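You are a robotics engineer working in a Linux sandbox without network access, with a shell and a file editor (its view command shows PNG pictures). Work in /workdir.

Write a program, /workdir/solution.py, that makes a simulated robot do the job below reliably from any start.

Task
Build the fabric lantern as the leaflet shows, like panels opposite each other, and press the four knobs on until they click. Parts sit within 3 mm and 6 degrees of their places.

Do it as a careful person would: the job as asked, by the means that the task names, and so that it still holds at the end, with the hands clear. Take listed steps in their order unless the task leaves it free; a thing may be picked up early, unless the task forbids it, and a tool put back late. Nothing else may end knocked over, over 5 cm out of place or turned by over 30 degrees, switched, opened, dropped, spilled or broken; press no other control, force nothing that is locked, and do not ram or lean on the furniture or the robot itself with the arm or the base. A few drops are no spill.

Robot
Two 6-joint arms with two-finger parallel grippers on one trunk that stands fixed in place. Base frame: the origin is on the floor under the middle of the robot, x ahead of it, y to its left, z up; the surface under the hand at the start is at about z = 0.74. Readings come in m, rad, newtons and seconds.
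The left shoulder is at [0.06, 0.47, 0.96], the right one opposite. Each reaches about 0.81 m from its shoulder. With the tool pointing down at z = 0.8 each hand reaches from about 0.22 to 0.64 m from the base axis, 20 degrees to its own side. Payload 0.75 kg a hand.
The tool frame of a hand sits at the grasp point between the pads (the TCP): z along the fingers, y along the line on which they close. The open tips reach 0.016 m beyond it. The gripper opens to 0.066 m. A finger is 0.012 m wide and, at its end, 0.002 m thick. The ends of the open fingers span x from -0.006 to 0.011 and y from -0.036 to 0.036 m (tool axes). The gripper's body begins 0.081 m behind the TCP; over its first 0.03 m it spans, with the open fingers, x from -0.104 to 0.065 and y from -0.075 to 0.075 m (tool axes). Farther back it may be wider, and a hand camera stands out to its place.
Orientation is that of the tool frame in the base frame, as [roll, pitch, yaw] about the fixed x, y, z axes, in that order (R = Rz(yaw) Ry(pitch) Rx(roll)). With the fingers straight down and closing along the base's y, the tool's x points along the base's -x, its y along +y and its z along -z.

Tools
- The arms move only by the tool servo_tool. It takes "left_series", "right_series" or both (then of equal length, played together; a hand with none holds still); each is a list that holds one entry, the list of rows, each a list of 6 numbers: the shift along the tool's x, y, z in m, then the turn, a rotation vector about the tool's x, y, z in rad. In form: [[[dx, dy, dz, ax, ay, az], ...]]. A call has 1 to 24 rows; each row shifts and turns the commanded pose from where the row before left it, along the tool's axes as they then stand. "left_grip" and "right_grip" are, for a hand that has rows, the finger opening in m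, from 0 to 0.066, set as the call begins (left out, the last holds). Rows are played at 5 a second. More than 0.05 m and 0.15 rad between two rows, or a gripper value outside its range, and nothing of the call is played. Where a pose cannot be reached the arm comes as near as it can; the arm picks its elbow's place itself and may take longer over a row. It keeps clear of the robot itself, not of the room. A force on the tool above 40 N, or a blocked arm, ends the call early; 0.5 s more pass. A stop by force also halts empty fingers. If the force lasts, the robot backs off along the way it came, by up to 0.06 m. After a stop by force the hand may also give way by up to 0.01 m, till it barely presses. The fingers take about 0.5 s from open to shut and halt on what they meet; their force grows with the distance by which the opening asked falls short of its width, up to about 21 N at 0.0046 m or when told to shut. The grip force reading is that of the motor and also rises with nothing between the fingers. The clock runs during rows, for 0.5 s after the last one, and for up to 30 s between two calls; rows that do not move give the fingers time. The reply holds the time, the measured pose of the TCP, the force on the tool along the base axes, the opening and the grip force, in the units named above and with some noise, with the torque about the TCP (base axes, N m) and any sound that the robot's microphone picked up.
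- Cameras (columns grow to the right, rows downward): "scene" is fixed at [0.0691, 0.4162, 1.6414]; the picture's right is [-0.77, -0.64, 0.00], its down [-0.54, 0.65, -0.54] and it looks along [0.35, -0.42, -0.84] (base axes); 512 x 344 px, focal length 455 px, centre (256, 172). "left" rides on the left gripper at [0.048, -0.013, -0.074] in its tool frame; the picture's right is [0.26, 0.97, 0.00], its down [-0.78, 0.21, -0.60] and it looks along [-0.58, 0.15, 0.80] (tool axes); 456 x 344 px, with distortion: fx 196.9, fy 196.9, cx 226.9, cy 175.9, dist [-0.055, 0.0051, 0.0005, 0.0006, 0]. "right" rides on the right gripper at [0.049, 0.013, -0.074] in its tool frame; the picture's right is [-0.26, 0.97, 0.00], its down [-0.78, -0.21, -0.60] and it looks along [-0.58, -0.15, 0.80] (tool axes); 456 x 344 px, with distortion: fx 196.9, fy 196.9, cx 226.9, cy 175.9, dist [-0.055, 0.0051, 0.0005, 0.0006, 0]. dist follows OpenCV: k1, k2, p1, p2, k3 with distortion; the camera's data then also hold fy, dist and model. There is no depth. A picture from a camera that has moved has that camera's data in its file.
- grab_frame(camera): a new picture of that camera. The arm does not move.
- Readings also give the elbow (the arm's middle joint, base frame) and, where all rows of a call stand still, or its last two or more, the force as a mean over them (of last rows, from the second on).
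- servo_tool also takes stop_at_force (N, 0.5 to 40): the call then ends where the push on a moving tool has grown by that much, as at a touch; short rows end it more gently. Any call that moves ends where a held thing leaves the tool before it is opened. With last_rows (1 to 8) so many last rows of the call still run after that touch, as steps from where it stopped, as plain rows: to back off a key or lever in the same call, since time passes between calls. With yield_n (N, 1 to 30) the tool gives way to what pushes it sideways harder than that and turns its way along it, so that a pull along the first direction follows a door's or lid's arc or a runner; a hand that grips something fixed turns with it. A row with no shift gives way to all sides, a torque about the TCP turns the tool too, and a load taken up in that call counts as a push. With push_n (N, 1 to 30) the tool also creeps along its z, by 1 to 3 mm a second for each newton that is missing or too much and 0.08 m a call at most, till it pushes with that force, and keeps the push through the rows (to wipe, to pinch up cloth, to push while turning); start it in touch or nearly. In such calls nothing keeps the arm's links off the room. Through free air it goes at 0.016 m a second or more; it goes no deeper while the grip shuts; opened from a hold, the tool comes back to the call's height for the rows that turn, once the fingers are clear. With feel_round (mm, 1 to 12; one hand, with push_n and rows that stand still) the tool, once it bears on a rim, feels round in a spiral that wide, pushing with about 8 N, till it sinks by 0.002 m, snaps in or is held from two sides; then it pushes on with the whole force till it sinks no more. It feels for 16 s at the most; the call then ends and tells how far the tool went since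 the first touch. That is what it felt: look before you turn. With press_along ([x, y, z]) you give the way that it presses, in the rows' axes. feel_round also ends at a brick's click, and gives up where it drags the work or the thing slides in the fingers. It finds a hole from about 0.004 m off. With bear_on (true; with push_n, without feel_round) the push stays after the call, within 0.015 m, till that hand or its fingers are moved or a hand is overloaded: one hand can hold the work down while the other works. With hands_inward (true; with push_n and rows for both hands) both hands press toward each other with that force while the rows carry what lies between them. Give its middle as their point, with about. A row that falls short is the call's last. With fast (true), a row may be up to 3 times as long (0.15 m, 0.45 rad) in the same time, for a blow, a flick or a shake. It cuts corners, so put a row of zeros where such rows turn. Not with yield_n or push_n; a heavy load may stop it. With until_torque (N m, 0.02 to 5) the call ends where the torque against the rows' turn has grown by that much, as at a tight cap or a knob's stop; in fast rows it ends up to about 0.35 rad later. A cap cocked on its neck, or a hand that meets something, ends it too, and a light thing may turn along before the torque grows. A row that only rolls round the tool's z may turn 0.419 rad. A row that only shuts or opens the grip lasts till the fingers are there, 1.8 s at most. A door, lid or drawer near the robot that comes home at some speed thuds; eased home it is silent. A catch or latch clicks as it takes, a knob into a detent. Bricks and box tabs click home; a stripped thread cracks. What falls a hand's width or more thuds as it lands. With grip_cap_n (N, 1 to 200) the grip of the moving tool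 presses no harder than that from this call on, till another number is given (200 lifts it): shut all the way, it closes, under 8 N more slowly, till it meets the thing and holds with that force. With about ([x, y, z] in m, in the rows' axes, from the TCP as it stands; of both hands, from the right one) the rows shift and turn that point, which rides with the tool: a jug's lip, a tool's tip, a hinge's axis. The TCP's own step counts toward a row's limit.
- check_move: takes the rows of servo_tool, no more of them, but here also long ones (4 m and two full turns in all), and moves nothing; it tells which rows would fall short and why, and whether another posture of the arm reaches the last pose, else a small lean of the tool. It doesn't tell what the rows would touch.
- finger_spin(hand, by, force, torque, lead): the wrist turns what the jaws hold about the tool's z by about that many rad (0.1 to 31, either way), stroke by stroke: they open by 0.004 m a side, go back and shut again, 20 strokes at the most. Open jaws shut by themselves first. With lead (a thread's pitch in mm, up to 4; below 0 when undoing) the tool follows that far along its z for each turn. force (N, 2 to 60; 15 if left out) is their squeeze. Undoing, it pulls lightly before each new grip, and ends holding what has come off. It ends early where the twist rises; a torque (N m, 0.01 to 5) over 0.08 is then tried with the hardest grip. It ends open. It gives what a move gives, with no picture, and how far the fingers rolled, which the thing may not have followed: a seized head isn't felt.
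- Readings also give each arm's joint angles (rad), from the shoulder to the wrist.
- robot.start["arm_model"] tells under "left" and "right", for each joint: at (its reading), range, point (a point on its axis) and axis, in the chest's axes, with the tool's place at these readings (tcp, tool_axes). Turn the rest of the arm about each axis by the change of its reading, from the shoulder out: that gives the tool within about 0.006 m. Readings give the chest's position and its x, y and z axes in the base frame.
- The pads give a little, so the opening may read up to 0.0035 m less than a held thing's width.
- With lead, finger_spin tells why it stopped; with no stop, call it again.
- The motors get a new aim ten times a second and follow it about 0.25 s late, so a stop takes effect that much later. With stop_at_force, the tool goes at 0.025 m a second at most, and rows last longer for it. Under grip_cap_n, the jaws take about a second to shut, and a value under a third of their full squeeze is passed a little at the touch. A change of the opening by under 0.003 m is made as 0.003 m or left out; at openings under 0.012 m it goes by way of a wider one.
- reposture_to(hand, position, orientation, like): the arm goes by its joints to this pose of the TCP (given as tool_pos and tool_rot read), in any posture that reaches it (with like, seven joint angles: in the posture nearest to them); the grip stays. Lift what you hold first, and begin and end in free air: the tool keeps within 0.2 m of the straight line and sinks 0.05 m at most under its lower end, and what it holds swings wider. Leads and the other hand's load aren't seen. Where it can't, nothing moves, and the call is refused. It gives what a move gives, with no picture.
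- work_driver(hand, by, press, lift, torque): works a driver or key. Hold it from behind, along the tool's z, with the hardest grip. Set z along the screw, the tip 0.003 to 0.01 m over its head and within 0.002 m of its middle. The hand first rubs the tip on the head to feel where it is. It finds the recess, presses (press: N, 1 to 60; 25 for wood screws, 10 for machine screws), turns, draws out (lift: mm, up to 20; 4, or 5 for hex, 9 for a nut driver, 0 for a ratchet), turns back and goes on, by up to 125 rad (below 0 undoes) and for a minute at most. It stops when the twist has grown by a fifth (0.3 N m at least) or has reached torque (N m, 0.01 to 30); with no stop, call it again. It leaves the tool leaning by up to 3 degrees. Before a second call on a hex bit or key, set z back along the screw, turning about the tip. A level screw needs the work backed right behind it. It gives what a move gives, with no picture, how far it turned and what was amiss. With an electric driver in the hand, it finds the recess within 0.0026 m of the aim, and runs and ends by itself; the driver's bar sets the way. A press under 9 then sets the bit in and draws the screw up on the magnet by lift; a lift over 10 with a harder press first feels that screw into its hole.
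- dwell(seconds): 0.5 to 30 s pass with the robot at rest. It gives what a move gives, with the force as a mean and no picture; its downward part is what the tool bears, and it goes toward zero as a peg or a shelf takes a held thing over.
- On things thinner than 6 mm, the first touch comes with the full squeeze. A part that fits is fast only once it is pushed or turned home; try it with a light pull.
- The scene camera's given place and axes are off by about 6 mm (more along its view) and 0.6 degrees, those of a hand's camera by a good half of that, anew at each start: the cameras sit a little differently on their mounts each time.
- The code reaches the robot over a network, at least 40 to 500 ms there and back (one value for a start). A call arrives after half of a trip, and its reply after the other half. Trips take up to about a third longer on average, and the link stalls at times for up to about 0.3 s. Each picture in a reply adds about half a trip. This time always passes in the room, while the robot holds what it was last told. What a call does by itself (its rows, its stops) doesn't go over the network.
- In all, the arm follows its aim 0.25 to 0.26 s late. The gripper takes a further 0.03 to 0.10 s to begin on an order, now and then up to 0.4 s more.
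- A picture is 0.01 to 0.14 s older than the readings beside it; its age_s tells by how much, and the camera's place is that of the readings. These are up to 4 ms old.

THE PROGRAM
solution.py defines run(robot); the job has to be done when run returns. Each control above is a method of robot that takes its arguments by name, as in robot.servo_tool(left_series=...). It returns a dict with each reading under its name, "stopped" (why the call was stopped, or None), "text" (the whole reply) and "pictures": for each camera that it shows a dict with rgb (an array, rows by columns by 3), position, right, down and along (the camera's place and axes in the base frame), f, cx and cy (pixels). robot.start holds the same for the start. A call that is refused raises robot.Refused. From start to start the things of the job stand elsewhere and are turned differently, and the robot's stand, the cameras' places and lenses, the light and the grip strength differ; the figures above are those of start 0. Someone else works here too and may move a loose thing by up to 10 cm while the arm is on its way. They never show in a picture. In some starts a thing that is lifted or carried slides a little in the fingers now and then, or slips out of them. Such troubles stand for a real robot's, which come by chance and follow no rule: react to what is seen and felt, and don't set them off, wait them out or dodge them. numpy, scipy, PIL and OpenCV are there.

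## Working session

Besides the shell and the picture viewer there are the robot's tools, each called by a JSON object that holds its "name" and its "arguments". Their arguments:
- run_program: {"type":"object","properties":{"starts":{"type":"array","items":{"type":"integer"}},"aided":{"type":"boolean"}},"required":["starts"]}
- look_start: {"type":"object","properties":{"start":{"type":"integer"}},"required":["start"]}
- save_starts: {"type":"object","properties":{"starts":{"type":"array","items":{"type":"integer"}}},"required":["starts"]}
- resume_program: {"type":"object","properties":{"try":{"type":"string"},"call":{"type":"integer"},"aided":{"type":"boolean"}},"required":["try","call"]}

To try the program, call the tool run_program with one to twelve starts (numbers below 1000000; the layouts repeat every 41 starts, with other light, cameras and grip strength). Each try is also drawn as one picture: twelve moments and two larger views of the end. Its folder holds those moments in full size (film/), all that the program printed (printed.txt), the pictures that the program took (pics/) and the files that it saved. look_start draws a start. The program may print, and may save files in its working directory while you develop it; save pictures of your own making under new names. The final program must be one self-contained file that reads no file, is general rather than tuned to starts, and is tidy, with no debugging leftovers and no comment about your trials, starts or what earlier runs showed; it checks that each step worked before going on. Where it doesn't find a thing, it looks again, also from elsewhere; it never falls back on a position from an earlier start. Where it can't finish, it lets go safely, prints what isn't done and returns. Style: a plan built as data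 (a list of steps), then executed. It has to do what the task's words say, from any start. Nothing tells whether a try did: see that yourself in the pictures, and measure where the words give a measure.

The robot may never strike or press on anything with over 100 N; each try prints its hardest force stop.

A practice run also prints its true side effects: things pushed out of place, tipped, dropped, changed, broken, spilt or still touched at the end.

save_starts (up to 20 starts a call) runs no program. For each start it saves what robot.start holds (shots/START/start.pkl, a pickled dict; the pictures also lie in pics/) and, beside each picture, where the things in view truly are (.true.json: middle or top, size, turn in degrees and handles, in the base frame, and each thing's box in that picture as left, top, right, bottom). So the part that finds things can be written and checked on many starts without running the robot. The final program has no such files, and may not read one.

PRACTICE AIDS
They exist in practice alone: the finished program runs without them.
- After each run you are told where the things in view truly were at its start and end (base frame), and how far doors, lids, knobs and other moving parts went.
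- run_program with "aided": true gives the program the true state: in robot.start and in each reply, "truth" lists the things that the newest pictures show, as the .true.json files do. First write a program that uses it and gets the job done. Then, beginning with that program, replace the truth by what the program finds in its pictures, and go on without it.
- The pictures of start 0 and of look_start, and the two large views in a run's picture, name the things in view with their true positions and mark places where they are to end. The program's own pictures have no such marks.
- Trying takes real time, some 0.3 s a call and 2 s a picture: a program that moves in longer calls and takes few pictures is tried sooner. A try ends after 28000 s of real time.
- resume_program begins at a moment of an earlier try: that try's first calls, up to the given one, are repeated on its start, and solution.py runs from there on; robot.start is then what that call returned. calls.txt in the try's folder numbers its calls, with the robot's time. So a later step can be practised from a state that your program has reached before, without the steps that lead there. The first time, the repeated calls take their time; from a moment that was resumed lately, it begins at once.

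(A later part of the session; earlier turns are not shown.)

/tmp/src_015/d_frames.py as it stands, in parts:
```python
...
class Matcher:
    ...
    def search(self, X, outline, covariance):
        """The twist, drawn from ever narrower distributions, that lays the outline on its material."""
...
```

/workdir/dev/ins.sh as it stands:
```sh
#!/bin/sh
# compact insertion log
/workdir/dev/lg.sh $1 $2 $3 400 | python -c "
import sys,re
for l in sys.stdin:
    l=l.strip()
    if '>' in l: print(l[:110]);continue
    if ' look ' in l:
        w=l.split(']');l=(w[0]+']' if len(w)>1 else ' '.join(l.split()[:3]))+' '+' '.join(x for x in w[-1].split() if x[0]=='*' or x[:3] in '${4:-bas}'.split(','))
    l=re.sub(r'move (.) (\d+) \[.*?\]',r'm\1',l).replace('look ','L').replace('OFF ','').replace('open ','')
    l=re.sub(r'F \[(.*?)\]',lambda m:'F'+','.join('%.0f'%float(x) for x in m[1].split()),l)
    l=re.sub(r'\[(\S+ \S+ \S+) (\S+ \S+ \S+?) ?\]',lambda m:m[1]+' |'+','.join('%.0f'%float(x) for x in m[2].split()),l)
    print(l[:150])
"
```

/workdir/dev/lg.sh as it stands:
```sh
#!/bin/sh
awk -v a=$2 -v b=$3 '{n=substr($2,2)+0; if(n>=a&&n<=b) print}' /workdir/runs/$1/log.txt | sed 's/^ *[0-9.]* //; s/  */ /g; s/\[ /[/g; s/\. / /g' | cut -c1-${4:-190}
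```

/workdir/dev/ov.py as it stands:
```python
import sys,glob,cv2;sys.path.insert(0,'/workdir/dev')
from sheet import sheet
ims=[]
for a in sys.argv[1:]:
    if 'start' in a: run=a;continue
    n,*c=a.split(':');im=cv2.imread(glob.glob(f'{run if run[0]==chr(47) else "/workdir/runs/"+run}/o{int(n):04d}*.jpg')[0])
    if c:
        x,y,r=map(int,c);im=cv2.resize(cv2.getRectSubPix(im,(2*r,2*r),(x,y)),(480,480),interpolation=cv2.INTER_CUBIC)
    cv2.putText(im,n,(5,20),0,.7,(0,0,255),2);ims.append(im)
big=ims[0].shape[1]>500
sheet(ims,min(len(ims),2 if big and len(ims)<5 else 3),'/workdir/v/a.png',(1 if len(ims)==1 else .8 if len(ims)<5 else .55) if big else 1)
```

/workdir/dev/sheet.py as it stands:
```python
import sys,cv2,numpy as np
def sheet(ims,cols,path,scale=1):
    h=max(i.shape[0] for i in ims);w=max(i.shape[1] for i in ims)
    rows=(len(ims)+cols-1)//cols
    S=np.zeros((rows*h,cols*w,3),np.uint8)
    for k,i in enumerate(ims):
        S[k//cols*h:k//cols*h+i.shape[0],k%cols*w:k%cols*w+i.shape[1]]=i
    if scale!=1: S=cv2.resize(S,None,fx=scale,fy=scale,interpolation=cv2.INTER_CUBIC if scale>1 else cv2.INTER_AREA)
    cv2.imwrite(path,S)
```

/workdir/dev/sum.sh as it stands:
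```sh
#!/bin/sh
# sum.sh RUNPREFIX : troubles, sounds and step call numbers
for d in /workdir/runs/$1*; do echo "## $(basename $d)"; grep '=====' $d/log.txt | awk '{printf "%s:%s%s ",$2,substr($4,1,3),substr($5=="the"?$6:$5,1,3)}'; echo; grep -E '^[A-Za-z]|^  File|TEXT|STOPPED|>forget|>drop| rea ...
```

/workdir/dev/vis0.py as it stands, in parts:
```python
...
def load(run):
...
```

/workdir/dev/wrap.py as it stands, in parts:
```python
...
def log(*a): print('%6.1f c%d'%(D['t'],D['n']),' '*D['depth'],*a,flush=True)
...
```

{"name": "run_program", "arguments": {"starts": [1,3,4,5,6,7], "aided": true}}

```text
start 1: the program ran to its end; ended at 321 s after 137 calls; force stops 0; side effects: none; picture: runs/021_start1/film.png
truly, at the start (base frame, m): lantern base middle [0.573, -0.004, 0.752], turned -155.0 degrees; brass candle cup middle [0.342, -0.187, 0.75], turned -90.0 degrees; battery candle middle [0.393, -0.363, 0.769], turned -171.0 degrees; grooved post middle [0.597, 0.301, 0.835], turned -178.0 degrees; red lantern panel middle [0.539, -0.263, 0.815], turned 4.0 degrees; grooved post middle [0.598, 0.249, 0.835], turned 92.0 degrees; cream lantern panel middle [0.541, -0.304, 0.815], turned 4.0 degrees; grooved post middle [0.6, 0.197, 0.835], turned 92.0 degrees; red lantern panel middle [0.544, -0.352, 0.815], turned 4.0 degrees; grooved post middle [0.602, 0.145, 0.835], turned -178.0 degrees; cream lantern panel middle [0.548, -0.406, 0.815], turned 4.0 degrees; lantern top frame middle [0.44, 0.257, 0.768], turned -20.0 degrees; red knob middle [0.442, 0.048, 0.749], turned -119.0 degrees; red knob middle [0.437, -0.053, 0.749], turned 135.0 degrees; red knob middle [0.595, -0.192, 0.749], turned -137.0 degrees; red knob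 middle [0.429, 0.13, 0.749], turned -138.0 degrees
truly, at the end (base frame, m): lantern base middle [0.287, -0.067, 0.751], turned -66.0 degrees; brass candle cup middle [0.286, -0.066, 0.766], turned -80.0 degrees; battery candle middle [0.393, -0.363, 0.769], turned -171.0 degrees; grooved post middle [0.597, 0.301, 0.835], turned -178.0 degrees; red lantern panel middle [0.539, -0.263, 0.815], turned 4.0 degrees; grooved post middle [0.598, 0.249, 0.835], turned 92.0 degrees; cream lantern panel middle [0.541, -0.304, 0.815], turned 4.0 degrees; grooved post middle [0.6, 0.197, 0.835], turned 92.0 degrees; red lantern panel middle [0.544, -0.352, 0.815], turned 4.0 degrees; grooved post middle [0.602, 0.145, 0.835], turned -178.0 degrees; cream lantern panel middle [0.548, -0.406, 0.815], turned 4.0 degrees; lantern top frame middle [0.44, 0.257, 0.768], turned -20.0 degrees; red knob middle [0.342, -0.282, 0.749], turned 61.0 degrees; red knob middle [0.393, -0.455, 0.749], turned 76.0 degrees; red knob middle [0.595, -0.192, 0.749], turned -137.0 degrees; red knob middle [0.429, 0.13, 0.749], turned -138.0 degrees

start 3: the program ran to its end; ended at 1169 s after 643 calls; force stops 3, the hardest at 45 N; side effects: lantern post1 is still touched; picture: runs/021_start3/film.png
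truly, at the start (base frame, m): lantern base middle [0.311, -0.286, 0.752], turned 9.0 degrees; brass candle cup middle [0.522, -0.069, 0.75], turned 32.0 degrees; battery candle middle [0.606, 0.076, 0.769], turned 21.0 degrees; grooved post middle [0.567, 0.379, 0.835], turned -168.0 degrees; red lantern panel middle [0.558, -0.185, 0.815], turned -29.0 degrees; grooved post middle [0.578, 0.328, 0.835], turned 102.0 degrees; cream lantern panel middle [0.538, -0.222, 0.815], turned -29.0 degrees; grooved post middle [0.588, 0.277, 0.835], turned 102.0 degrees; red lantern panel middle [0.515, -0.264, 0.815], turned -29.0 degrees; grooved post middle [0.598, 0.226, 0.835], turned -168.0 degrees; cream lantern panel middle [0.488, -0.311, 0.815], turned -29.0 degrees; lantern top frame middle [0.489, 0.06, 0.768], turned 92.0 degrees; red knob middle [0.469, 0.215, 0.749], turned -141.0 degrees; red knob middle [0.367, 0.046, 0.749], turned -74.0 degrees; red knob middle [0.36, 0.102, 0.749], turned 68.0 degrees; red knob middle [0.432, 0.367, 0.749], turned -69.0 degrees
truly, at the end (base frame, m): lantern base middle [0.293, -0.084, 0.752], turned 25.0 degrees; red lantern panel middle [0.354, 0.042, 0.754], turned 66.0 degrees; grooved post middle [0.247, -0.008, 0.803], turned 0.0 degrees; grooved post middle [0.27, -0.153, 0.836], turned 25.0 degrees; red lantern panel middle [0.315, -0.132, 0.833], turned 24.0 degrees; grooved post middle [0.365, -0.111, 0.836], turned 115.0 degrees; cream lantern panel middle [0.237, -0.111, 0.833], turned 131.0 degrees; lantern top frame middle [0.397, -0.111, 0.87], turned 65.0 degrees; red knob middle [0.36, 0.102, 0.749], turned 68.0 degrees; red knob middle [0.418, 0.159, 0.749], turned -113.0 degrees

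start 4: the program ran to its end; ended at 1472 s after 747 calls; force stops 3, the hardest at 42 N; side effects: none; picture: runs/021_start4/film.png
truly, at the start (base frame, m): lantern base middle [0.506, -0.028, 0.752], turned 104.0 degrees; brass candle cup middle [0.362, -0.092, 0.75], turned 8.0 degrees; battery candle middle [0.241, -0.029, 0.769], turned -20.0 degrees; grooved post middle [0.54, 0.309, 0.835], turned 170.0 degrees; red lantern panel middle [0.481, -0.291, 0.815], turned 8.0 degrees; grooved post middle [0.532, 0.258, 0.835], turned 80.0 degrees; cream lantern panel middle [0.487, -0.332, 0.815], turned 8.0 degrees; grooved post middle [0.523, 0.206, 0.835], turned 80.0 degrees; red lantern panel middle [0.493, -0.379, 0.815], turned 8.0 degrees; grooved post middle [0.515, 0.155, 0.835], turned 170.0 degrees; cream lantern panel middle [0.501, -0.433, 0.815], turned 8.0 degrees; lantern top frame middle [0.309, 0.165, 0.768], turned 73.0 degrees; red knob middle [0.317, -0.029, 0.749], turned 123.0 degrees; red knob middle [0.304, -0.088, 0.749], turned -49.0 degrees; red knob middle [0.482, -0.143, 0.749], turned 93.0 degrees; red knob middle [0.444, 0.096, 0.749], turned -167.0 degrees
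truly, at the end (base frame, m): lantern base middle [0.301, -0.071, 0.752], turned 110.0 degrees; brass candle cup middle [0.301, -0.07, 0.767], turned 5.0 degrees; battery candle middle [0.301, -0.07, 0.79], turned -127.0 degrees; grooved post middle [0.365, -0.101, 0.835], turned 110.0 degrees; red lantern panel middle [0.283, -0.018, 0.834], turned 12.0 degrees; grooved post middle [0.268, -0.136, 0.836], turned 20.0 degrees; cream lantern panel middle [0.348, -0.053, 0.833], turned 109.0 degrees; grooved post middle [0.231, -0.034, 0.852], turned -72.0 degrees; red lantern panel middle [0.318, -0.118, 0.833], turned 19.0 degrees; grooved post middle [0.331, -0.006, 0.836], turned -160.0 degrees; lantern top frame middle [0.289, -0.071, 0.951], turned -167.0 degrees; red knob middle [0.445, -0.186, 0.749], turned 103.0 degrees; red knob middle [0.22, -0.111, 0.749], turned -56.0 degrees; red knob middle [0.32, -0.269, 0.752], turned -81.0 degrees; red knob middle [0.444, 0.096, 0.749], turned -167.0 degrees; panel block middle [0.49, -0.359, 0.752], turned -82.0 degrees

start 5: the program ran to its end; ended at 1272 s after 608 calls; force stops 0; side effects: none; picture: runs/021_start5/film.png
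truly, at the start (base frame, m): lantern base middle [0.523, -0.056, 0.752], turned -33.0 degrees; brass candle cup middle [0.455, -0.555, 0.75], turned 87.0 degrees; battery candle middle [0.286, -0.132, 0.769], turned 151.0 degrees; grooved post middle [0.577, 0.26, 0.835], turned -170.0 degrees; red lantern panel middle [0.452, -0.291, 0.815], turned 1.0 degrees; grooved post middle [0.586, 0.209, 0.835], turned 100.0 degrees; cream lantern panel middle [0.453, -0.333, 0.815], turned 1.0 degrees; grooved post middle [0.595, 0.158, 0.835], turned 100.0 degrees; red lantern panel middle [0.454, -0.381, 0.815], turned 1.0 degrees; grooved post middle [0.605, 0.107, 0.835], turned -170.0 degrees; cream lantern panel middle [0.455, -0.435, 0.815], turned 1.0 degrees; lantern top frame middle [0.437, 0.303, 0.768], turned 13.0 degrees; red knob middle [0.373, 0.057, 0.749], turned -74.0 degrees; red knob middle [0.398, -0.105, 0.749], turned 159.0 degrees; red knob middle [0.273, 0.163, 0.749], turned -140.0 degrees; red knob middle [0.574, -0.226, 0.749], turned -129.0 degrees
truly, at the end (base frame, m): lantern base middle [0.302, -0.067, 0.752], turned 23.0 degrees; battery candle middle [0.301, -0.066, 0.79], turned -155.0 degrees; grooved post middle [0.331, 0.001, 0.836], turned -157.0 degrees; red lantern panel middle [0.282, -0.02, 0.834], turned 23.0 degrees; grooved post middle [0.236, -0.04, 0.835], turned -67.0 degrees; cream lantern panel middle [0.351, -0.046, 0.833], turned 113.0 degrees; grooved post middle [0.275, -0.132, 0.835], turned 23.0 degrees; red lantern panel middle [0.321, -0.113, 0.833], turned 23.0 degrees; grooved post middle [0.37, -0.092, 0.836], turned 113.0 degrees; cream lantern panel middle [0.255, -0.086, 0.833], turned 113.0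 degrees; lantern top frame middle [0.365, 0.01, 0.876], turned -106.0 degrees; red knob middle [0.499, -0.178, 0.749], turned -94.0 degrees; red knob middle [0.149, -0.084, 0.057], turned 48.0 degrees; red knob middle [0.273, 0.163, 0.749], turned -140.0 degrees; red knob middle [0.574, -0.226, 0.749], turned -129.0 degrees; panel block middle [0.454, -0.36, 0.752], turned -89.0 degrees

start 6: the program ran to its end; ended at 1203 s after 544 calls; force stops 1, the hardest at 40 N; side effects: lantern knob0 is still touched; lantern lid is still touched; picture: runs/021_start6/film.png
truly, at the start (base frame, m): lantern base middle [0.474, -0.084, 0.752], turned -94.0 degrees; brass candle cup middle [0.346, -0.135, 0.75], turned -128.0 degrees; battery candle middle [0.42, 0.041, 0.769], turned -103.0 degrees; grooved post middle [0.571, 0.307, 0.835], turned -169.0 degrees; red lantern panel middle [0.528, -0.25, 0.815], turned -34.0 degrees; grooved post middle [0.581, 0.256, 0.835], turned 101.0 degrees; cream lantern panel middle [0.505, -0.284, 0.815], turned -34.0 degrees; grooved post middle [0.59, 0.205, 0.835], turned 101.0 degrees; red lantern panel middle [0.478, -0.324, 0.815], turned -34.0 degrees; grooved post middle [0.6, 0.154, 0.835], turned -169.0 degrees; cream lantern panel middle [0.447, -0.369, 0.815], turned -34.0 degrees; lantern top frame middle [0.394, 0.205, 0.768], turned -145.0 degrees; red knob middle [0.281, -0.051, 0.749], turned -16.0 degrees; red knob middle [0.472, 0.055, 0.749], turned -171.0 degrees; red knob middle [0.554, 0.017, 0.749], turned 1.0 degrees; red knob middle [0.607, -0.058, 0.749], turned -129.0 degrees
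truly, at the end (base frame, m): lantern base middle [0.298, -0.063, 0.752], turned -71.0 degrees; red lantern panel middle [0.354, 0.102, 0.742], turned 156.0 degrees; grooved post middle [0.329, 0.001, 0.835], turned -161.0 degrees; grooved post middle [0.267, -0.13, 0.836], turned 19.0 degrees; red lantern panel middle [0.315, -0.113, 0.833], turned 19.0 degrees; grooved post middle [0.362, -0.097, 0.836], turned 109.0 degrees; lantern top frame middle [0.299, -0.454, 1.071], turned 167.0 degrees; red knob middle [0.296, -0.445, 1.062], turned -3.0 degrees; red knob middle [0.472, 0.055, 0.749], turned -171.0 degrees; red knob middle [0.554, 0.017, 0.749], turned 1.0 degrees; panel block middle [0.49, -0.307, 0.752], turned -124.0 degrees

start 7: the program ran to its end; ended at 1203 s after 566 calls; force stops 1, the hardest at 40 N; side effects: none; picture: runs/021_start7/film.png
truly, at the start (base frame, m): lantern base middle [0.45, -0.047, 0.752], turned -65.0 degrees; brass candle cup middle [0.348, 0.101, 0.75], turned -134.0 degrees; battery candle middle [0.301, -0.015, 0.769], turned 13.0 degrees; grooved post middle [0.516, 0.334, 0.835], turned -167.0 degrees; red lantern panel middle [0.402, -0.23, 0.815], turned -31.0 degrees; grooved post middle [0.528, 0.283, 0.835], turned 103.0 degrees; cream lantern panel middle [0.38, -0.266, 0.815], turned -31.0 degrees; grooved post middle [0.539, 0.232, 0.835], turned 103.0 degrees; red lantern panel middle [0.356, -0.308, 0.815], turned -31.0 degrees; grooved post middle [0.551, 0.181, 0.835], turned -167.0 degrees; cream lantern panel middle [0.328, -0.354, 0.815], turned -31.0 degrees; lantern top frame middle [0.301, 0.337, 0.768], turned -72.0 degrees; red knob middle [0.262, -0.073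, 0.749], turned 111.0 degrees; red knob middle [0.45, 0.12, 0.749], turned 106.0 degrees; red knob middle [0.213, 0.17, 0.749], turned 142.0 degrees; red knob middle [0.518, 0.085, 0.749], turned -3.0 degrees
truly, at the end (base frame, m): lantern base middle [0.292, -0.064, 0.752], turned -68.0 degrees; brass candle cup middle [0.292, -0.063, 0.767], turned -166.0 degrees; battery candle middle [0.292, -0.062, 0.79], turned 10.0 degrees; grooved post middle [0.523, 0.415, 0.749], turned 156.0 degrees; red lantern panel middle [0.402, -0.23, 0.815], turned -31.0 degrees; grooved post middle [0.265, -0.129, 0.835], turned 23.0 degrees; cream lantern panel middle [0.38, -0.266, 0.815], turned -31.0 degrees; grooved post middle [0.408, 0.246, 0.749], turned -89.0 degrees; red lantern panel middle [0.356, -0.308, 0.815], turned -31.0 degrees; grooved post middle [0.577, 0.148, 0.835], turned -167.0 degrees; cream lantern panel middle [0.328, -0.354, 0.815], turned -31.0 degrees; red knob middle [0.466, -0.43, 0.749], turned 111.0 degrees; red knob middle [0.45, 0.12, 0.749], turned 106.0 degrees; red knob middle [0.518, 0.085, 0.749], turned -3.0 degrees; panel block middle [0.366, -0.29, 0.752], turned -121.0 degrees
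```

```bash
cd /workdir; dev/sum.sh 021 | cut -c1-400
```

```text
## 021_start1
c2:finall c32:laybas c91:setcup c134:takhan 
c72 TEXT stopped in row 18 (right hand): the held thing left the tool; the commanded pose is now the measured one
c72 STOPPED stopped in row 18 (right hand): the held thing left the tool; the commanded pose is now the measured one
c72 >drop right
c72 >forget base[385. -53. 757.]
lay the base between the arms: the base slipped out of the fingers
set the cup into the base: the cup does not sit in its place
set the cup into the base: there is no way to move the cup
set the cup into the base: there is no way to move the cup
set the cup into the base: there is no way to move the cup
Not done: set the cup into the base; set the candle into the cup; clear the space around the base; stand post 1 in its socket; stand post 2 in its soc
c137 real 302 cpu 37
## 021_start3
c2:finall c38:laybas c47:setcup c73:setcan c104:clespa c121:stapos c164:stapos c246:stapos c283:stapos c320:slired c345:slired c381:slicre c424:slicre c451:laytop c481:prekno c629:takhan 
c504 TEXT heard: snap
c508 TEXT stopped in row 2 (right hand): the force on the tool passed its limit at 40 N (the readings are from after the stop); the commanded pose is 
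c508 STOPPED stopped in row 2 (right hand): the force on the tool passed its limit at 40 N (the readings are from after the stop); the commanded pose 
press knob 1 on: the right arm was stopped: stopped in row 2 (right hand): the force on the tool passed its limit at 40 N (the readings are from after
c510 TEXT heard: pop
c550 TEXT heard: thud, thud
press knob 1 on: the knob does not sit in its place
c562 >forget knob[233. -50. 921.]
c591 TEXT stopped in row 4 (left hand): the force on the tool passed its limit at 45 N (the readings are from after the stop); the commanded pose is n
c591 STOPPED stopped in row 4 (left hand): the force on the tool passed its limit at 45 N (the readings are from after the stop); the commanded pose i
press knob 1 on: the left arm was stopped: stopped in row 4 (left hand): the force on the tool passed its limit at 45 N (the readings are from after t
c629 TEXT left hand out of reach, approached as far as the arm can: row 2 (row 2: the arm would meet the robot's body; short by 0.005 m and 0.0 rad)
press knob 1 on: the left arm was stopped: out of reach
c633 TEXT stopped in row 5 (left hand): the force on the tool passed its limit at 41 N (the readings are from after the stop); the commanded pose is n
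c633 STOPPED stopped in row 5 (left hand): the force on the tool passed its limit at 41 N (the readings are from after the stop); the commanded pose i
take the hands away: the left arm was stopped: stopped in row 5 (left hand): the force on the tool passed its limit at 41 N (the readings are from aft
Not done: press knob 1 on; press knob 2 on; press knob 3 on; press knob 4 on
c643 real 1645 cpu 98
## 021_start4
c2:finall c47:laybas c102:setcup c125:setcan c146:clespa c146:stapos c171:stapos c203:stapos c258:stapos c409:slired c434:slired c456:slicre c498:slicre c535:laytop c572:prekno c736:takhan 
c79 >forget knob[304. -88. 749.]
c603 TEXT stopped in row 2 (right hand): the force on the tool passed its limit at 41 N (the readings are from after the stop); the commanded pose is 
c603 STOPPED stopped in row 2 (right hand): the force on the tool passed its limit at 41 N (the readings are from after the stop); the commanded pose 
press knob 1 on: the right arm was stopped: stopped in row 2 (right hand): the force on the tool passed its limit at 41 N (the readings are from after
c647 TEXT heard: snap
c652 TEXT stopped in row 2 (right hand): the force on the tool passed its limit at 42 N (the readings are from after the stop); the commanded pose is 
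c652 STOPPED stopped in row 2 (right hand): the force on the tool passed its limit at 42 N (the readings are from after the stop); the commanded pose 
press knob 1 on: the right arm was stopped: stopped in row 2 (right hand): the force on the tool passed its limit at 42 N (the readings are from after
c654 TEXT heard: pop
press knob 1 on: the knob has slid too far in the fingers
c736 TEXT stopped in row 5 (right hand): the force on the tool passed its limit at 40 N (the readings are from after the stop); the commanded pose is 
c736 STOPPED stopped in row 5 (right hand): the force on the tool passed its limit at 40 N (the readings are from after the stop); the commanded pose 
press knob 1 on: the right arm was stopped: stopped in row 5 (right hand): the force on the tool passed its limit at 40 N (the readings are from after
Not done: press knob 1 on; press knob 2 on; press knob 3 on; press knob 4 on
c747 real 1907 cpu 139
## 021_start5
c2:finall c36:laybas c65:setcup c92:setcan c117:clespa c138:stapos c175:stapos c197:stapos c280:stapos c303:slired c327:slired c352:slicre c379:slicre c404:laytop c605:takhan 
lay the base between the arms: the knob is not where it was
c55 >forget knob[ 393. -111. 749.]
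lay the base between the arms: the knob is not where it was
c62 TEXT heard: thud
clear the space around the base: the knob is not where it was
c138 >forget knob[371. 52. 749.]
clear the space around the base: the knob is not where it was
c412 TEXT heard: thud
c412 TEXT stopped in row 24 (left hand): the held thing left the tool; the commanded pose is now the measured one
c412 STOPPED stopped in row 24 (left hand): the held thing left the tool; the commanded pose is now the measured one
c412 >drop left
c412 >forget top frame[ 326. -12. 1054.]
lay the top frame on the pins: the top frame slipped out of the fingers
lay the top frame on the pins: no top frame was found
lay the top frame on the pins: no top frame was found
lay the top frame on the pins: no top frame was found
Not done: lay the top frame on the pins; press knob 1 on; press knob 2 on; press knob 3 on; press knob 4 on
c608 real 1529 cpu 128
## 021_start6
c2:finall c34:laybas c87:setcup c107:setcan c139:clespa c139:stapos c173:stapos c197:stapos c278:stapos c339:slired c370:slired c396:slicre c419:slicre c445:laytop c494:prekno c542:takhan 
c185 >forget knob[ 369. -210. 749.]
c518 TEXT heard: snap
c523 TEXT stopped in row 2 (right hand): the force on the tool passed its limit at 40 N (the readings are from after the stop); the commanded pose is 
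c523 STOPPED stopped in row 2 (right hand): the force on the tool passed its limit at 40 N (the readings are from after the stop); the commanded pose 
press knob 1 on: the right arm was stopped: stopped in row 2 (right hand): the force on the tool passed its limit at 40 N (the readings are from after
c525 TEXT heard: pop
c533 >forget knob[ 322. -251. 749.]
c535 >forget knob[610. -67. 749.]
c537 >forget knob[476. 47. 749.]
c539 >forget post rack[591. 222. 752.]
c539 >forget knob[557. 9. 749.]
press knob 1 on: no knob was found
press knob 1 on: no knob was found
press knob 1 on: no knob was found
Not done: press knob 1 on; press knob 2 on; press knob 3 on; press knob 4 on
c544 real 1470 cpu 146
## 021_start7
c2:finall c47:laybas c93:setcup c117:setcan c142:clespa c142:stapos c327:stapos c471:takhan 
c157 >forget knob[217. 166. 749.]
c237 TEXT left hand out of reach, approached as far as the arm can: row 1 (row 1: the arm can't take that pose from this posture; short by 0.0 m and 0
stand post 1 in its socket: the left arm was stopped: out of reach
c297 >forget knob[217. 166. 749.]
stand post 2 in its socket: the post has slid too far in the fingers
stand post 2 in its socket: the post does not sit in its place
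c421 >forget post[521. 329. 835.]
c425 >forget post rack[539. 253. 752.]
stand post 2 in its socket: the post is not where it was
c429 >forget post[549. 244. 836.]
c431 >forget post[539. 295. 836.]
stand post 2 in its socket: the post has slid too far in the fingers
c555 TEXT stopped in row 14 (left hand): the force on the tool passed its limit at 40 N (the readings are from after the stop); the commanded pose is 
c555 STOPPED stopped in row 14 (left hand): the force on the tool passed its limit at 40 N (the readings are from after the stop); the commanded pose 
take the hands away: the left arm was stopped: stopped in row 14 (left hand): the force on the tool passed its limit at 40 N (the readings are from af
c561 TEXT heard: thud
c563 >forget post[514. 201. 828.]
Not done: stand post 2 in its socket; stand post 3 in its socket; stand post 4 in its socket; slide red panel 1 into the grooves; slide red panel 2 in
c566 real 1406 cpu 104
```

```bash
cd /workdir && cat > dev/sum.sh <<'EOF'
#!/bin/sh
for d in /workdir/runs/$1_start*; do echo "## $(basename $d) $(tail -1 $d/log.txt | sed 's/  */ /g')"
[ -n "$2" ] && grep ===== $d/log.txt | awk '{printf "%s:%s%s ",$2,substr($4,1,3),substr($5=="the"?$6:$5,1,3)} END{print ""}'
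grep -E 'TEXT|>forget|>put_back|^[A-Za-z]' $d/log.txt | sed -E 's/^ *[0-9.]* //; s/  */ /g; s/TEXT //; s/ \(the readings.*//; s/; the commanded.*//; s/the force on the tool passed its limit/FORCE/; s/stopped in row [0-9]+ //; s/(Not done: [^;]*);.*/\1/' | cut -c1-110 | uniq | tr '\n' '|'; echo; done
EOF
dev/ins.sh 021_start6 506 525 pos | cut -c1-110; dev/ins.sh 021_start4 590 603 pos | cut -c1-110;  dev/ins.sh 021_start4 642 648 x | cut -c1-110; dev/ins.sh 021_start3 499 505 x | cut -c1-110
```

```text
c506 ml F2,0,4 33.9
c507 Ll -0.3 2 27 |-2,-5,-0 pos:100 pos:81 *kno:94
c508 Lr -1.1 2.1 27 |1,-3,-0 pos!:83 pos!:67 pos!:65 *kno:96
c508 again -1.1 2.1 27 |2,-2,-0 *kno:88 *kno:96
c509 mr F1,2,3 20.6 0.3 -1 14.3 |-1,1,2
c510 mr F1,2,3 20.6 0.9 -0.7 14.9 |1,-0,-2
c511 mr F0,0,4 20.6 -1.2 0 15.8 |-4,-3,3
c512 mr F-0,-0,3 20.6 0.1 -0.1 15.3 |-3,0,2
c513 Ll 0.2 0.1 14.9 |-9,-3,1 pos:89 *kno:95
c514 Lr -0.4 0 14.5 |-8,-2,0 pos!:62 pos!:66 *kno:91
c514 again -0.4 0 14.5 |-10,-2,0 *kno:86 *kno:91
c515 mr F0,2,4 20.6 -0.6 0.3 5.9 |1,-0,2
c516 mr F2,5,8 20.6 -0.8 0.8 3.4 |4,2,3
c516 >push right 8
c517 mr F2,5,14 20.6 -0.9 -0.7 3.1 |3,2,3
c517 >push right 12
c518 TEXT heard: snap
c518 mr F-1,-2,15 20.7 -0.4 -1.7 2.3 |-3,-1,4
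c518 >push right 16
c519 mr F1,1,19 20.7 -0.2 -1.1 2.1 |1,-2,5
c519 >push right 20
c520 mr F1,3,21 20.6 0 -1.7 -1.5 |-7,-3,5
c520 >push right 24
c521 mr F-1,0,27 19.6 0.3 -1.7 -3.8 |-5,-3,4
c521 >push right 28
c522 mr F0,1,33 19.6 0.2 -1.1 -4 |-2,-3,4
c522 >push right 32
c523 TEXT stopped in row 2 (right hand): the force on the tool passed its limit at 40 N (the readings are from
c523 STOPPED stopped in row 2 (right hand): the force on the tool passed its limit at 40 N (the readings are f
c523 mr F0,2,3 19.6 0.4 -0.8 -3.7 |-0,-4,4
c523 >put_back knob[232 -45 917.]
c524 mr F0,0,-7 19.6
c524 >carry_over right 0.03
c525 TEXT heard: pop
c525 mr F2,1,4 19.9
c590 mr F2,2,4 20.8 0.9 -0.6 15.2 |1,-2,-0
c591 mr F1,2,3 20.8 0.2 -0.1 15.3 |-3,0,3
c592 Ll 0.2 -0.2 15.1 |-4,2,3 pos:86 *kno:90
c593 Lr -0.1 0 14.7 |-4,2,3 pos!:64 pos:88 *kno:100
c593 again -0.2 -0 14.7 |-5,3,3 *kno:95 *kno:100
c594 mr F-0,2,3 20.8 0.4 -1.2 7.1 |-2,-2,-0
c595 mr F-0,4,6 20.8 0.7 -1 3.9 |0,-4,-2
c595 >push right 8
c596 mr F-2,-4,10 20.8 -1.5 -1 2.8 |-1,6,-2
c596 >push right 12
c597 mr F1,0,11 19.8 -1.9 -0.8 -3 |-1,15,-2
c597 >push right 16
c598 mr F2,5,21 19.5 -0.3 -0.6 -3 |2,4,-3
c598 >push right 20
c599 mr F1,4,26 19.5 -0.4 -0.5 -2.9 |2,2,-3
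c599 >push right 24
c600 mr F-1,-3,26 19.5 -1.1 -0.6 -2.9 |2,3,-4
c600 >push right 28
c601 mr F0,1,32 19.5 -0.7 -0.5 -2.8 |2,1,-4
c601 >push right 32
c602 mr F0,-2,34 19.5 -1.3 -0.7 -2.9 |2,3,-5
c602 >push right 36
c603 TEXT stopped in row 2 (right hand): the force on the tool passed its limit at 41 N (the readings are from
c603 STOPPED stopped in row 2 (right hand): the force on the tool passed its limit at 41 N (the readings are f
c603 mr F-0,-2,1 19.5 -0.5 -0.6 -2.8 |3,-0,-3
c603 >put_back knob[234 -44 918.]
c642 Lr -0.1 -0.4 15.4 |1,0,-4 *kno:100
c642 again -0.1 -0.4 15.4 |1,-0,-4 *kno:88 *kno:100
c643 mr F1,2,3 20.5 -0.5 -0.2 7.1 |-1,-6,4
c644 mr F1,-0,6 20.5 -0.3 0.1 4.2 |1,-5,-2
c644 >push right 8
c645 mr F-1,0,10 20.5 -1.4 0.2 3.3 |2,1,-2
c645 >push right 12
c646 mr F0,1,15 20.5 -1.3 0.1 2.1 |2,2,-2
c646 >push right 16
c647 TEXT heard: snap
c647 mr F-1,-0,16 20.1 -1.6 0.2 -1.7 |2,3,-2
c647 >push right 20
c648 mr F-0,1,21 19.8 -1.4 -0.3 -3.2 |1,1,-2
c648 >push right 24
c499 Lr -0.8 -0.5 15.9 |-2,6,-6 *kno:96
c499 again -0.8 -0.5 15.9 |-1,7,-6 *kno:94 *kno:96
c500 mr F0,2,3 20.2 -0.5 -0.1 7.6 |4,0,4
c501 mr F2,5,8 20.2 -0.1 -1.1 3.7 |-3,-3,-6
c501 >push right 8
c502 mr F0,1,11 20.2 -0.6 -0.3 3.3 |1,-2,-7
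c502 >push right 12
c503 mr F2,4,16 20.2 -0.5 -0.3 3.2 |0,-2,-6
c503 >push right 16
c504 TEXT heard: snap
c504 mr F1,5,19 20.5 -0.2 -0 1.4 |1,-2,-5
c504 >push right 20
c505 mr F2,2,20 19.5 -0.8 0.7 -3.3 |10,5,-4
c505 >push right 24
```

```bash
cd /workdir && cat > dev/pecks.py <<'EOF'
# per insertion: settles (s), and pecks with the perceived offset and the depths read
import sys,glob,re
EN={'cup':6,'candle':17,'post':16,'red':140,'cream':140,'top':19,'knob':11}
for d in sorted(glob.glob('/workdir/runs/%s*'%sys.argv[1])):
    print('##',d[-10:],end='');on=False
    for l in open(d+'/log.txt'):
        w=l.split()
        if '>insert' in l: on=not sys.argv[2:] or w[3].split('[')[0] in sys.argv[2:];e=EN[w[3].split('[')[0]];on and print('\n'+w[1],w[3].split('[')[0],end=' ')
        if '>let_go' in l or '>put_back' in l: on=False
        if on and 'OFF' in l:
            o=[float(x) for x in re.search(r'OFF \[(.*?)\]',l)[1].split()]
            if w[2]=='again': a=o;fresh=True
            elif w[2]=='move':
                if fresh and a[2]<e+8+20*(e>100) and (int(w[4])<7 or e>100) and o[2]<e+.5: print('(%.1f %.1f y%.0f:%.1f'%(a[0],a[1],a[5],e-o[2]),end='');second=True
                elif fresh: print('s',end='');second=False
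                elif second: print(',%.1f)'%(e-o[2]) if o[2]<e else ')',end='');second=False
                fresh=False
    print()
EOF
python dev/pecks.py 021 | cut -c1-330
```

```text
## 021_start1
c99 cup sss(-0.0 -0.3 y-2:4.4,7.5)
## 021_start3
c57 cup s(-0.2 -0.9 y1:2.9,6.9)
c82 candle ss(-0.2 0.7 y-3:4.5,8.9)
c129 post ssss(0.3 0.2 y4:3.2,5.8)
c175 post sssss(0.4 -0.6 y-2:0.1)ss(0.1 0.0 y2:0.4)s(-1.7 1.0 y3:-0.4)s(0.1 1.4 y-2:5.3,11.0)
c258 post s(0.2 0.2 y-0:0.3)s(-0.8 -0.4 y3:2.3,7.9)
c291 post ss(-0.1 0.2 y-1:0.9)s(-0.2 -1.1 y2:4.6,8.9)
c329 red s(-0.3 -0.6 y2:4.2,9.1)
c353 red sss(0.1 0.3 y-2:7.4,12.4)
c393 cream sss(-0.9 -0.2 y-3:0.2)s(0.5 -0.3 y-3:5.8,10.2)
c435 cream s(-0.5 0.2 y0:5.5,9.1)
c462 top s(-0.2 -0.3 y-1:4.3,7.7)
c491 knob s(-0.8 -0.5 y-6:3.4,7.3)
c529 knob s(0.3 0.0 y0:3.7,9.0)
c572 knob s(0.7 -0.0 y1:4.8,6.1)
c611 knob s(0.5 0.3 y6:3.4,8.2)
## 021_start4
c109 cup s(0.6 -0.2 y1:3.7,6.7)
c133 candle s(-0.2 0.7 y-0:4.3,9.5)
c155 post s(0.2 -0.6 y1:3.3,5.4)
c180 post s(-0.1 -0.4 y-3:0.7)s(-0.2 0.6 y2:4.0,8.4)
c211 post s(0.8 0.1 y-1:1.6)s(-0.6 0.6 y1:1.4)ss(-0.1 -1.5 y-2:0.8)s(-1.7 -0.6 y-3:3.6,7.4)
c268 post ss(0.4 0.9 y-3:0.9)ss(-0.8 -0.5 y-2:0.2)s(0.8 0.1 y4:1.3)s(0.9 -1.6 y2:-0.3)ss(-1.2 1.6 y0:0.0)s(-1.7 -1.6 y1:-0.1)s(2.5 -0.2 y-0:-0.1)sss(1.2 1.1 y1:-0.3)sss(-0.6 2.7 y-3:-0.2)s(-0.2 -1.1 y-4:4.2,8.8)
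c418 red s(-0.2 -0.2 y1:3.9,8.7)
c442 red s(-0.7 0.3 y0:4.0,9.1)
c468 cream ssss(0.3 0.1 y-4:3.8,8.9)
c506 cream ss(0.3 0.5 y-4:1.8)s(-0.1 -0.2 y5:3.6,7.8)
c545 top s(0.7 -0.2 y2:1.5)s(-0.9 0.8 y2:2.7,7.8)
c583 knob s(-0.2 -0.0 y3:3.9,7.1)
c624 knob s(0.3 0.3 y-3:-0.2)s(-0.1 -0.4 y-4:3.9,6.8)
c669 knob sssss(-0.0 -1.0 y-0:0.0)ssssss
## 021_start5
c77 cup s(-0.1 -0.3 y2:3.5,6.8)
c101 candle s(0.4 -0.1 y2:4.3,8.6)
c147 post s(-0.2 -1.0 y2:0.0)s(-0.2 0.5 y-1:3.8,7.4)
c184 post s(-0.1 0.1 y-3:3.4,8.2)
c206 post s(0.7 -0.3 y-2:0.6)s(-1.1 0.5 y-0:0.3)s(0.4 -1.0 y-1:-0.4)ssss(1.0 1.9 y2:-0.2)ss(-0.4 -1.4 y2:3.6,9.7)
c289 post s(0.2 0.3 y3:3.9,9.0)
c312 red s(-0.4 -0.7 y0:3.6,8.1)
c335 red s(-0.0 -0.2 y0:2.9,8.1)
c362 cream s(-0.1 -0.8 y-4:4.3,9.8)
c388 cream s(-0.4 0.8 y1:4.9,10.1)
## 021_start6
c94 cup s(-0.4 0.6 y-0:4.2,6.9)
c117 candle sss(0.2 0.9 y-2:4.9,9.2)
c149 post ss(-0.6 0.8 y-1:2.7,7.2)
c182 post s(0.7 0.1 y-2:3.1,9.0)
c208 post ssssssss(0.2 0.1 y1:0.4)sss(-1.6 -1.0 y-1:3.3,7.9)
c288 post sssssssss(0.6 -0.7 y-2:3.2,8.6)
c351 red ss(-0.6 0.4 y1:4.2,8.7)
c380 red s(-0.6 -0.6 y1:2.3,8.5)
c406 cream s(0.3 0.4 y2:2.9,9.2)
c427 cream s(0.7 0.5 y-0:3.7,9.3)
c455 top sss(-0.2 0.8 y2:1.7)ss(-0.5 -0.1 y-1:4.7,7.8)
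c505 knob s(-0.4 0.0 y0:5.1,7.6)
## 021_start7
c101 cup s(-0.6 0.7 y1:3.5,7.0)
c126 candle s(-0.6 -0.2 y-2:2.8,7.6)
c150 post s(-0.2 -0.6 y4:-0.1)s(0.2 1.2 y-1:-0.1)sss(-1.5 0.4 y8:0.0)s(-1.1 -1.7 y2:-0.2)sss(0.2 -1.5 y1:-0.1)s(-0.5 1.6 y0:0.9)s(-2.4 0.2 y4:4.2,8.5)
c249 post s(-0.0 -0.1 y1:0.8)ssssss(0.4 -1.1 y3:0.6)ss(-2.6 0.2 y-1:0.4)sss(-2.0 -1.5 y-2:4.1,8.7)
c340 post ss
c357 post sssssss(-0.6 0.7 y-3:3.4,8.1)
c444 post ssss
c473 post sssssssssssss
```

```bash
cd /workdir && dev/ins.sh 021_start7 327 356 | cut -c1-120; dev/lg.sh 021_start5 404 412 110; python dev/ov.py 021_start7 331 342 343 346 349 350
```

```text
c327 FOUND knob[217 166 749.] tilt 0
c327 Lr -0.4 -0.1 0.1 |-3,0,1 bas:93
c327 ===== stand post 2 in its socket
c327 >fit post[50 50 24.]
c327 >seize post[521 329 835.] left cost 1.5 lean 25 goal [361 -96 764.]
c328 ml F-1,-2,-0 34.1
c329 ml F-8,4,1 34.1
c330 Ll 
c331 ml F-0,1,-4 34.1
c332 Ll 
c333 ml F-7,3,1 34.1
c334 ml F-8,2,1 34.1
c335 ml F-8,4,1 34.1
c336 ml F-8,4,1 34.1
c337 ml F-9,4,-0 17.0
c338 ml F-1,0,-6 17.0
c338 >carry_over left 0.03
c338 >park right
c339 mr F6,0,3 34.1
c340 ml F-7,14,-1 17.0
c340 >insert post[357 -99 874.] base[295 -69 752.]
c340 >post_watcher left False
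c341 mr F2,-1,4 34.1
c342 Lr -11.4 3.8 38.2 |-6,104,-3 *pos:86 bas:87
c343 Ll -13.3 5.2 39.7 |13,127,1 *pos:96 bas:100
c343 again -13.3 5.2 39.7 |13,127,1 *pos:85 *pos:96
c344 ml F-3,4,5 17.0 6.9 13.6 16.4 |3,24,-21
c345 ml F1,-2,6 17.0 6.5 11.8 16.6 |1,19,-12
c346 ml F-5,8,7 17.0 7.5 9.4 15.4 |2,15,-12
c347 ml F-1,1,7 17.0 8.7 5.2 12.9 |2,10,-0
c348 Lr 8.7 5.2 12.9 |2,10,-1 *pos!:20/73 bas:85
c349 Ll 39.1 5.9 17.6 |14,-320,1 *pos:55/89 bas:89
c349 again 37.6 5.8 17.1 |12,-297,-2 *pos:78/74 *pos:93
c350 ml F-4,3,8 17.0 1.7 5.1 16.6 |10,26,-4
c351 ml F-1,2,9 17.0 0 2.6 16.2 |11,26,1
c352 ml F-3,6,10 17.0 1.7 2.4 14.5 |9,17,3
c353 ml F-3,2,8 17.0 2.2 2.1 11.9 |10,12,7
c354 Lr 33.4 1.8 15.1 |5,-304,9 *pos:23/80 bas:84
c355 Ll 32.6 1.7 16 |5,-301,12 *pos:97
c355 again 32.9 1.7 16.1 |5,-302,14 *pos:71/80 *pos:95
c355 >put_back post[355 -86 848.]
c356 ml F2,-2,-5 17.0
c356 >carry_over left 0.03
c404 look r OFF [0 0.3 0.5 2.9 -3.8 6.6] pos:94 red!:69 cre:96 pos:87 cre:80 pos!:73 red:75 RK:98 can:87 cup!:
c404 ===== lay the top frame on the pins
c404 >fit top frame[0 0 164.]
c404 >seize top frame[438 298 768.] left cost 1.3 lean 19 goal [297 -71 904.]
c405 move l 1 [269.9 -5.6 964.5] F [0 0.9 1.1] open 34.5 
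c406 move l 19 [444.7 285.9 829.1] F [-10.1 5.6 0.7] open 34.5 
c407 look l top:92
c408 move l 9 [437.2 296.2 789.9] F [2.6 -1.7 2.8] open 34.5 
c409 move l 1 [437.5 297.2 789.8] F [1.7 -0.3 3.5] open 9.0 
c410 move l 6 [437 297.7 819.1] F [0.3 -0.6 -6 ] open 9.0 
c410 >carry_over left 0.033
c410 >park right
c411 move r 17 [277.5 -450.3 1069.1] F [6 1 4.1] open 23.9 
c412 TEXT heard: thud
c412 TEXT stopped in row 24 (left hand): the held thing left the tool; the commanded pose is now the measured 
c412 STOPPED stopped in row 24 (left hand): the held thing left the tool; the commanded pose is now the measur
c412 >drop left
c412 >forget top frame[326 -12 1054.]
c412 move l 33 [325.9 -8.8 1075.4] F [1.4 -0.8 1 ] open 0.0 
c412 >fit top frame[0 0 164.]
c412 >scan Traceback (most recent call last):
  File "/workdir/dev/ov.py", line 6, in <module>
    n,*c=a.split(':');im=cv2.imread(glob.glob(f'{run if run[0]==chr(47) else "/workdir/runs/"+run}/o{int(n):04d}*.jpg')[0])
                                    ~~~~~~~~~~~~~~~~~~~~~~~~~~~~~~~~~~~~~~~~~~~~~~~~~~~~~~~~~~~~~~~~~~~~~~~~~~~~~~~~~~~^^^
IndexError: list index out of range
```

```bash
cd /workdir && cat dev/ov.py; python dev/ov.py 021_start7 332 342 343 348; python - <<'EOF'
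import pickle,numpy as np
for run,rng,name in (('021_start5',range(404,416),'lantern top frame'),):
    rec,_=pickle.load(open(f'runs/{run}/rec2.pkl','rb'))
    for n in rng:
        for t in rec[n][2].get('truth') or []:
            if t['name']==name: print(n,t)
print(rec[412][1]['left_series'][0][-3:])
EOF
sed -n 410,414p runs/021_start5/calls.txt | cut -c1-150
```

```text
import sys,glob,cv2;sys.path.insert(0,'/workdir/dev')
from sheet import sheet
ims=[]
for a in sys.argv[1:]:
    if 'start' in a: run=a;continue
    n,*c=a.split(':');im=cv2.imread(glob.glob(f'{run if run[0]==chr(47) else "/workdir/runs/"+run}/o{int(n):04d}*.jpg')[0])
    if c:
        x,y,r=map(int,c);im=cv2.resize(cv2.getRectSubPix(im,(2*r,2*r),(x,y)),(480,480),interpolation=cv2.INTER_CUBIC)
    cv2.putText(im,n,(5,20),0,.7,(0,0,255),2);ims.append(im)
big=ims[0].shape[1]>500
sheet(ims,min(len(ims),2 if big and len(ims)<5 else 3),'/workdir/v/a.png',(1 if len(ims)==1 else .8 if len(ims)<5 else .55) if big else 1)
404 {'name': 'lantern top frame', 'centre': [0.437, 0.303, 0.768], 'size': [0.136, 0.136, 0.056], 'yaw': 13.0, 'tilt': 0, 'foot_top_z': [0.74, 0.796]}
405 {'name': 'lantern top frame', 'centre': [0.437, 0.303, 0.768], 'size': [0.136, 0.136, 0.056], 'yaw': 13.0, 'tilt': 0, 'foot_top_z': [0.74, 0.796]}
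406 {'name': 'lantern top frame', 'centre': [0.437, 0.303, 0.768], 'size': [0.136, 0.136, 0.056], 'yaw': 13.0, 'tilt': 0, 'foot_top_z': [0.74, 0.796]}
407 {'name': 'lantern top frame', 'centre': [0.437, 0.303, 0.768], 'size': [0.136, 0.136, 0.056], 'yaw': 13.0, 'tilt': 0, 'foot_top_z': [0.74, 0.796]}
408 {'name': 'lantern top frame', 'centre': [0.437, 0.303, 0.768], 'size': [0.136, 0.136, 0.056], 'yaw': 13.0, 'tilt': 0, 'foot_top_z': [0.74, 0.796]}
409 {'name': 'lantern top frame', 'centre': [0.438, 0.302, 0.768], 'size': [0.136, 0.136, 0.056], 'yaw': 14.0, 'tilt': 0, 'foot_top_z': [0.74, 0.797]}
410 {'name': 'lantern top frame', 'centre': [0.437, 0.303, 0.798], 'size': [0.136, 0.136, 0.056], 'yaw': 13.0, 'tilt': 0, 'foot_top_z': [0.769, 0.827]}
411 {'name': 'lantern top frame', 'centre': [0.438, 0.303, 0.799], 'size': [0.136, 0.136, 0.056], 'yaw': 14.0, 'tilt': 0, 'foot_top_z': [0.77, 0.828]}
412 {'name': 'lantern top frame', 'centre': [0.365, 0.01, 0.876], 'size': [0.136, 0.136, 0.056], 'yaw': -106.0, 'tilt': 73, 'foot_top_z': [0.794, 0.958]}
413 {'name': 'lantern top frame', 'centre': [0.365, 0.01, 0.876], 'size': [0.136, 0.136, 0.056], 'yaw': -106.0, 'tilt': 73, 'foot_top_z': [0.794, 0.958]}
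414 {'name': 'lantern top frame', 'centre': [0.365, 0.01, 0.876], 'size': [0.136, 0.136, 0.056], 'yaw': -106.0, 'tilt': 73, 'foot_top_z': [0.794, 0.958]}
415 {'name': 'lantern top frame', 'centre': [0.365, 0.01, 0.876], 'size': [0.136, 0.136, 0.056], 'yaw': -106.0, 'tilt': 73, 'foot_top_z': [0.794, 0.958]}
[[-0.014363609557525178, -0.0010952818260142605, -0.013142865872051934, -0.024230305113891938, -0.026570560755755184, 0.10927440184925619], [-0.014480493392110438, 0.00019105620814185986, -0.013145653388259348, -0.026114071742662934, -0.024962616631240872, 0.10905530519496182], [-0.014473382726576917, 0.001493494075625601, -0.013146602658439477, -0.027908150141081715, -0.023215566707702254, 0.10881289400298683]]
410 790.6 s servo_tool
411 794.8 s servo_tool
412 801.3 s servo_tool
413 805.7 s servo_tool
414 805.9 s grab_frame
```

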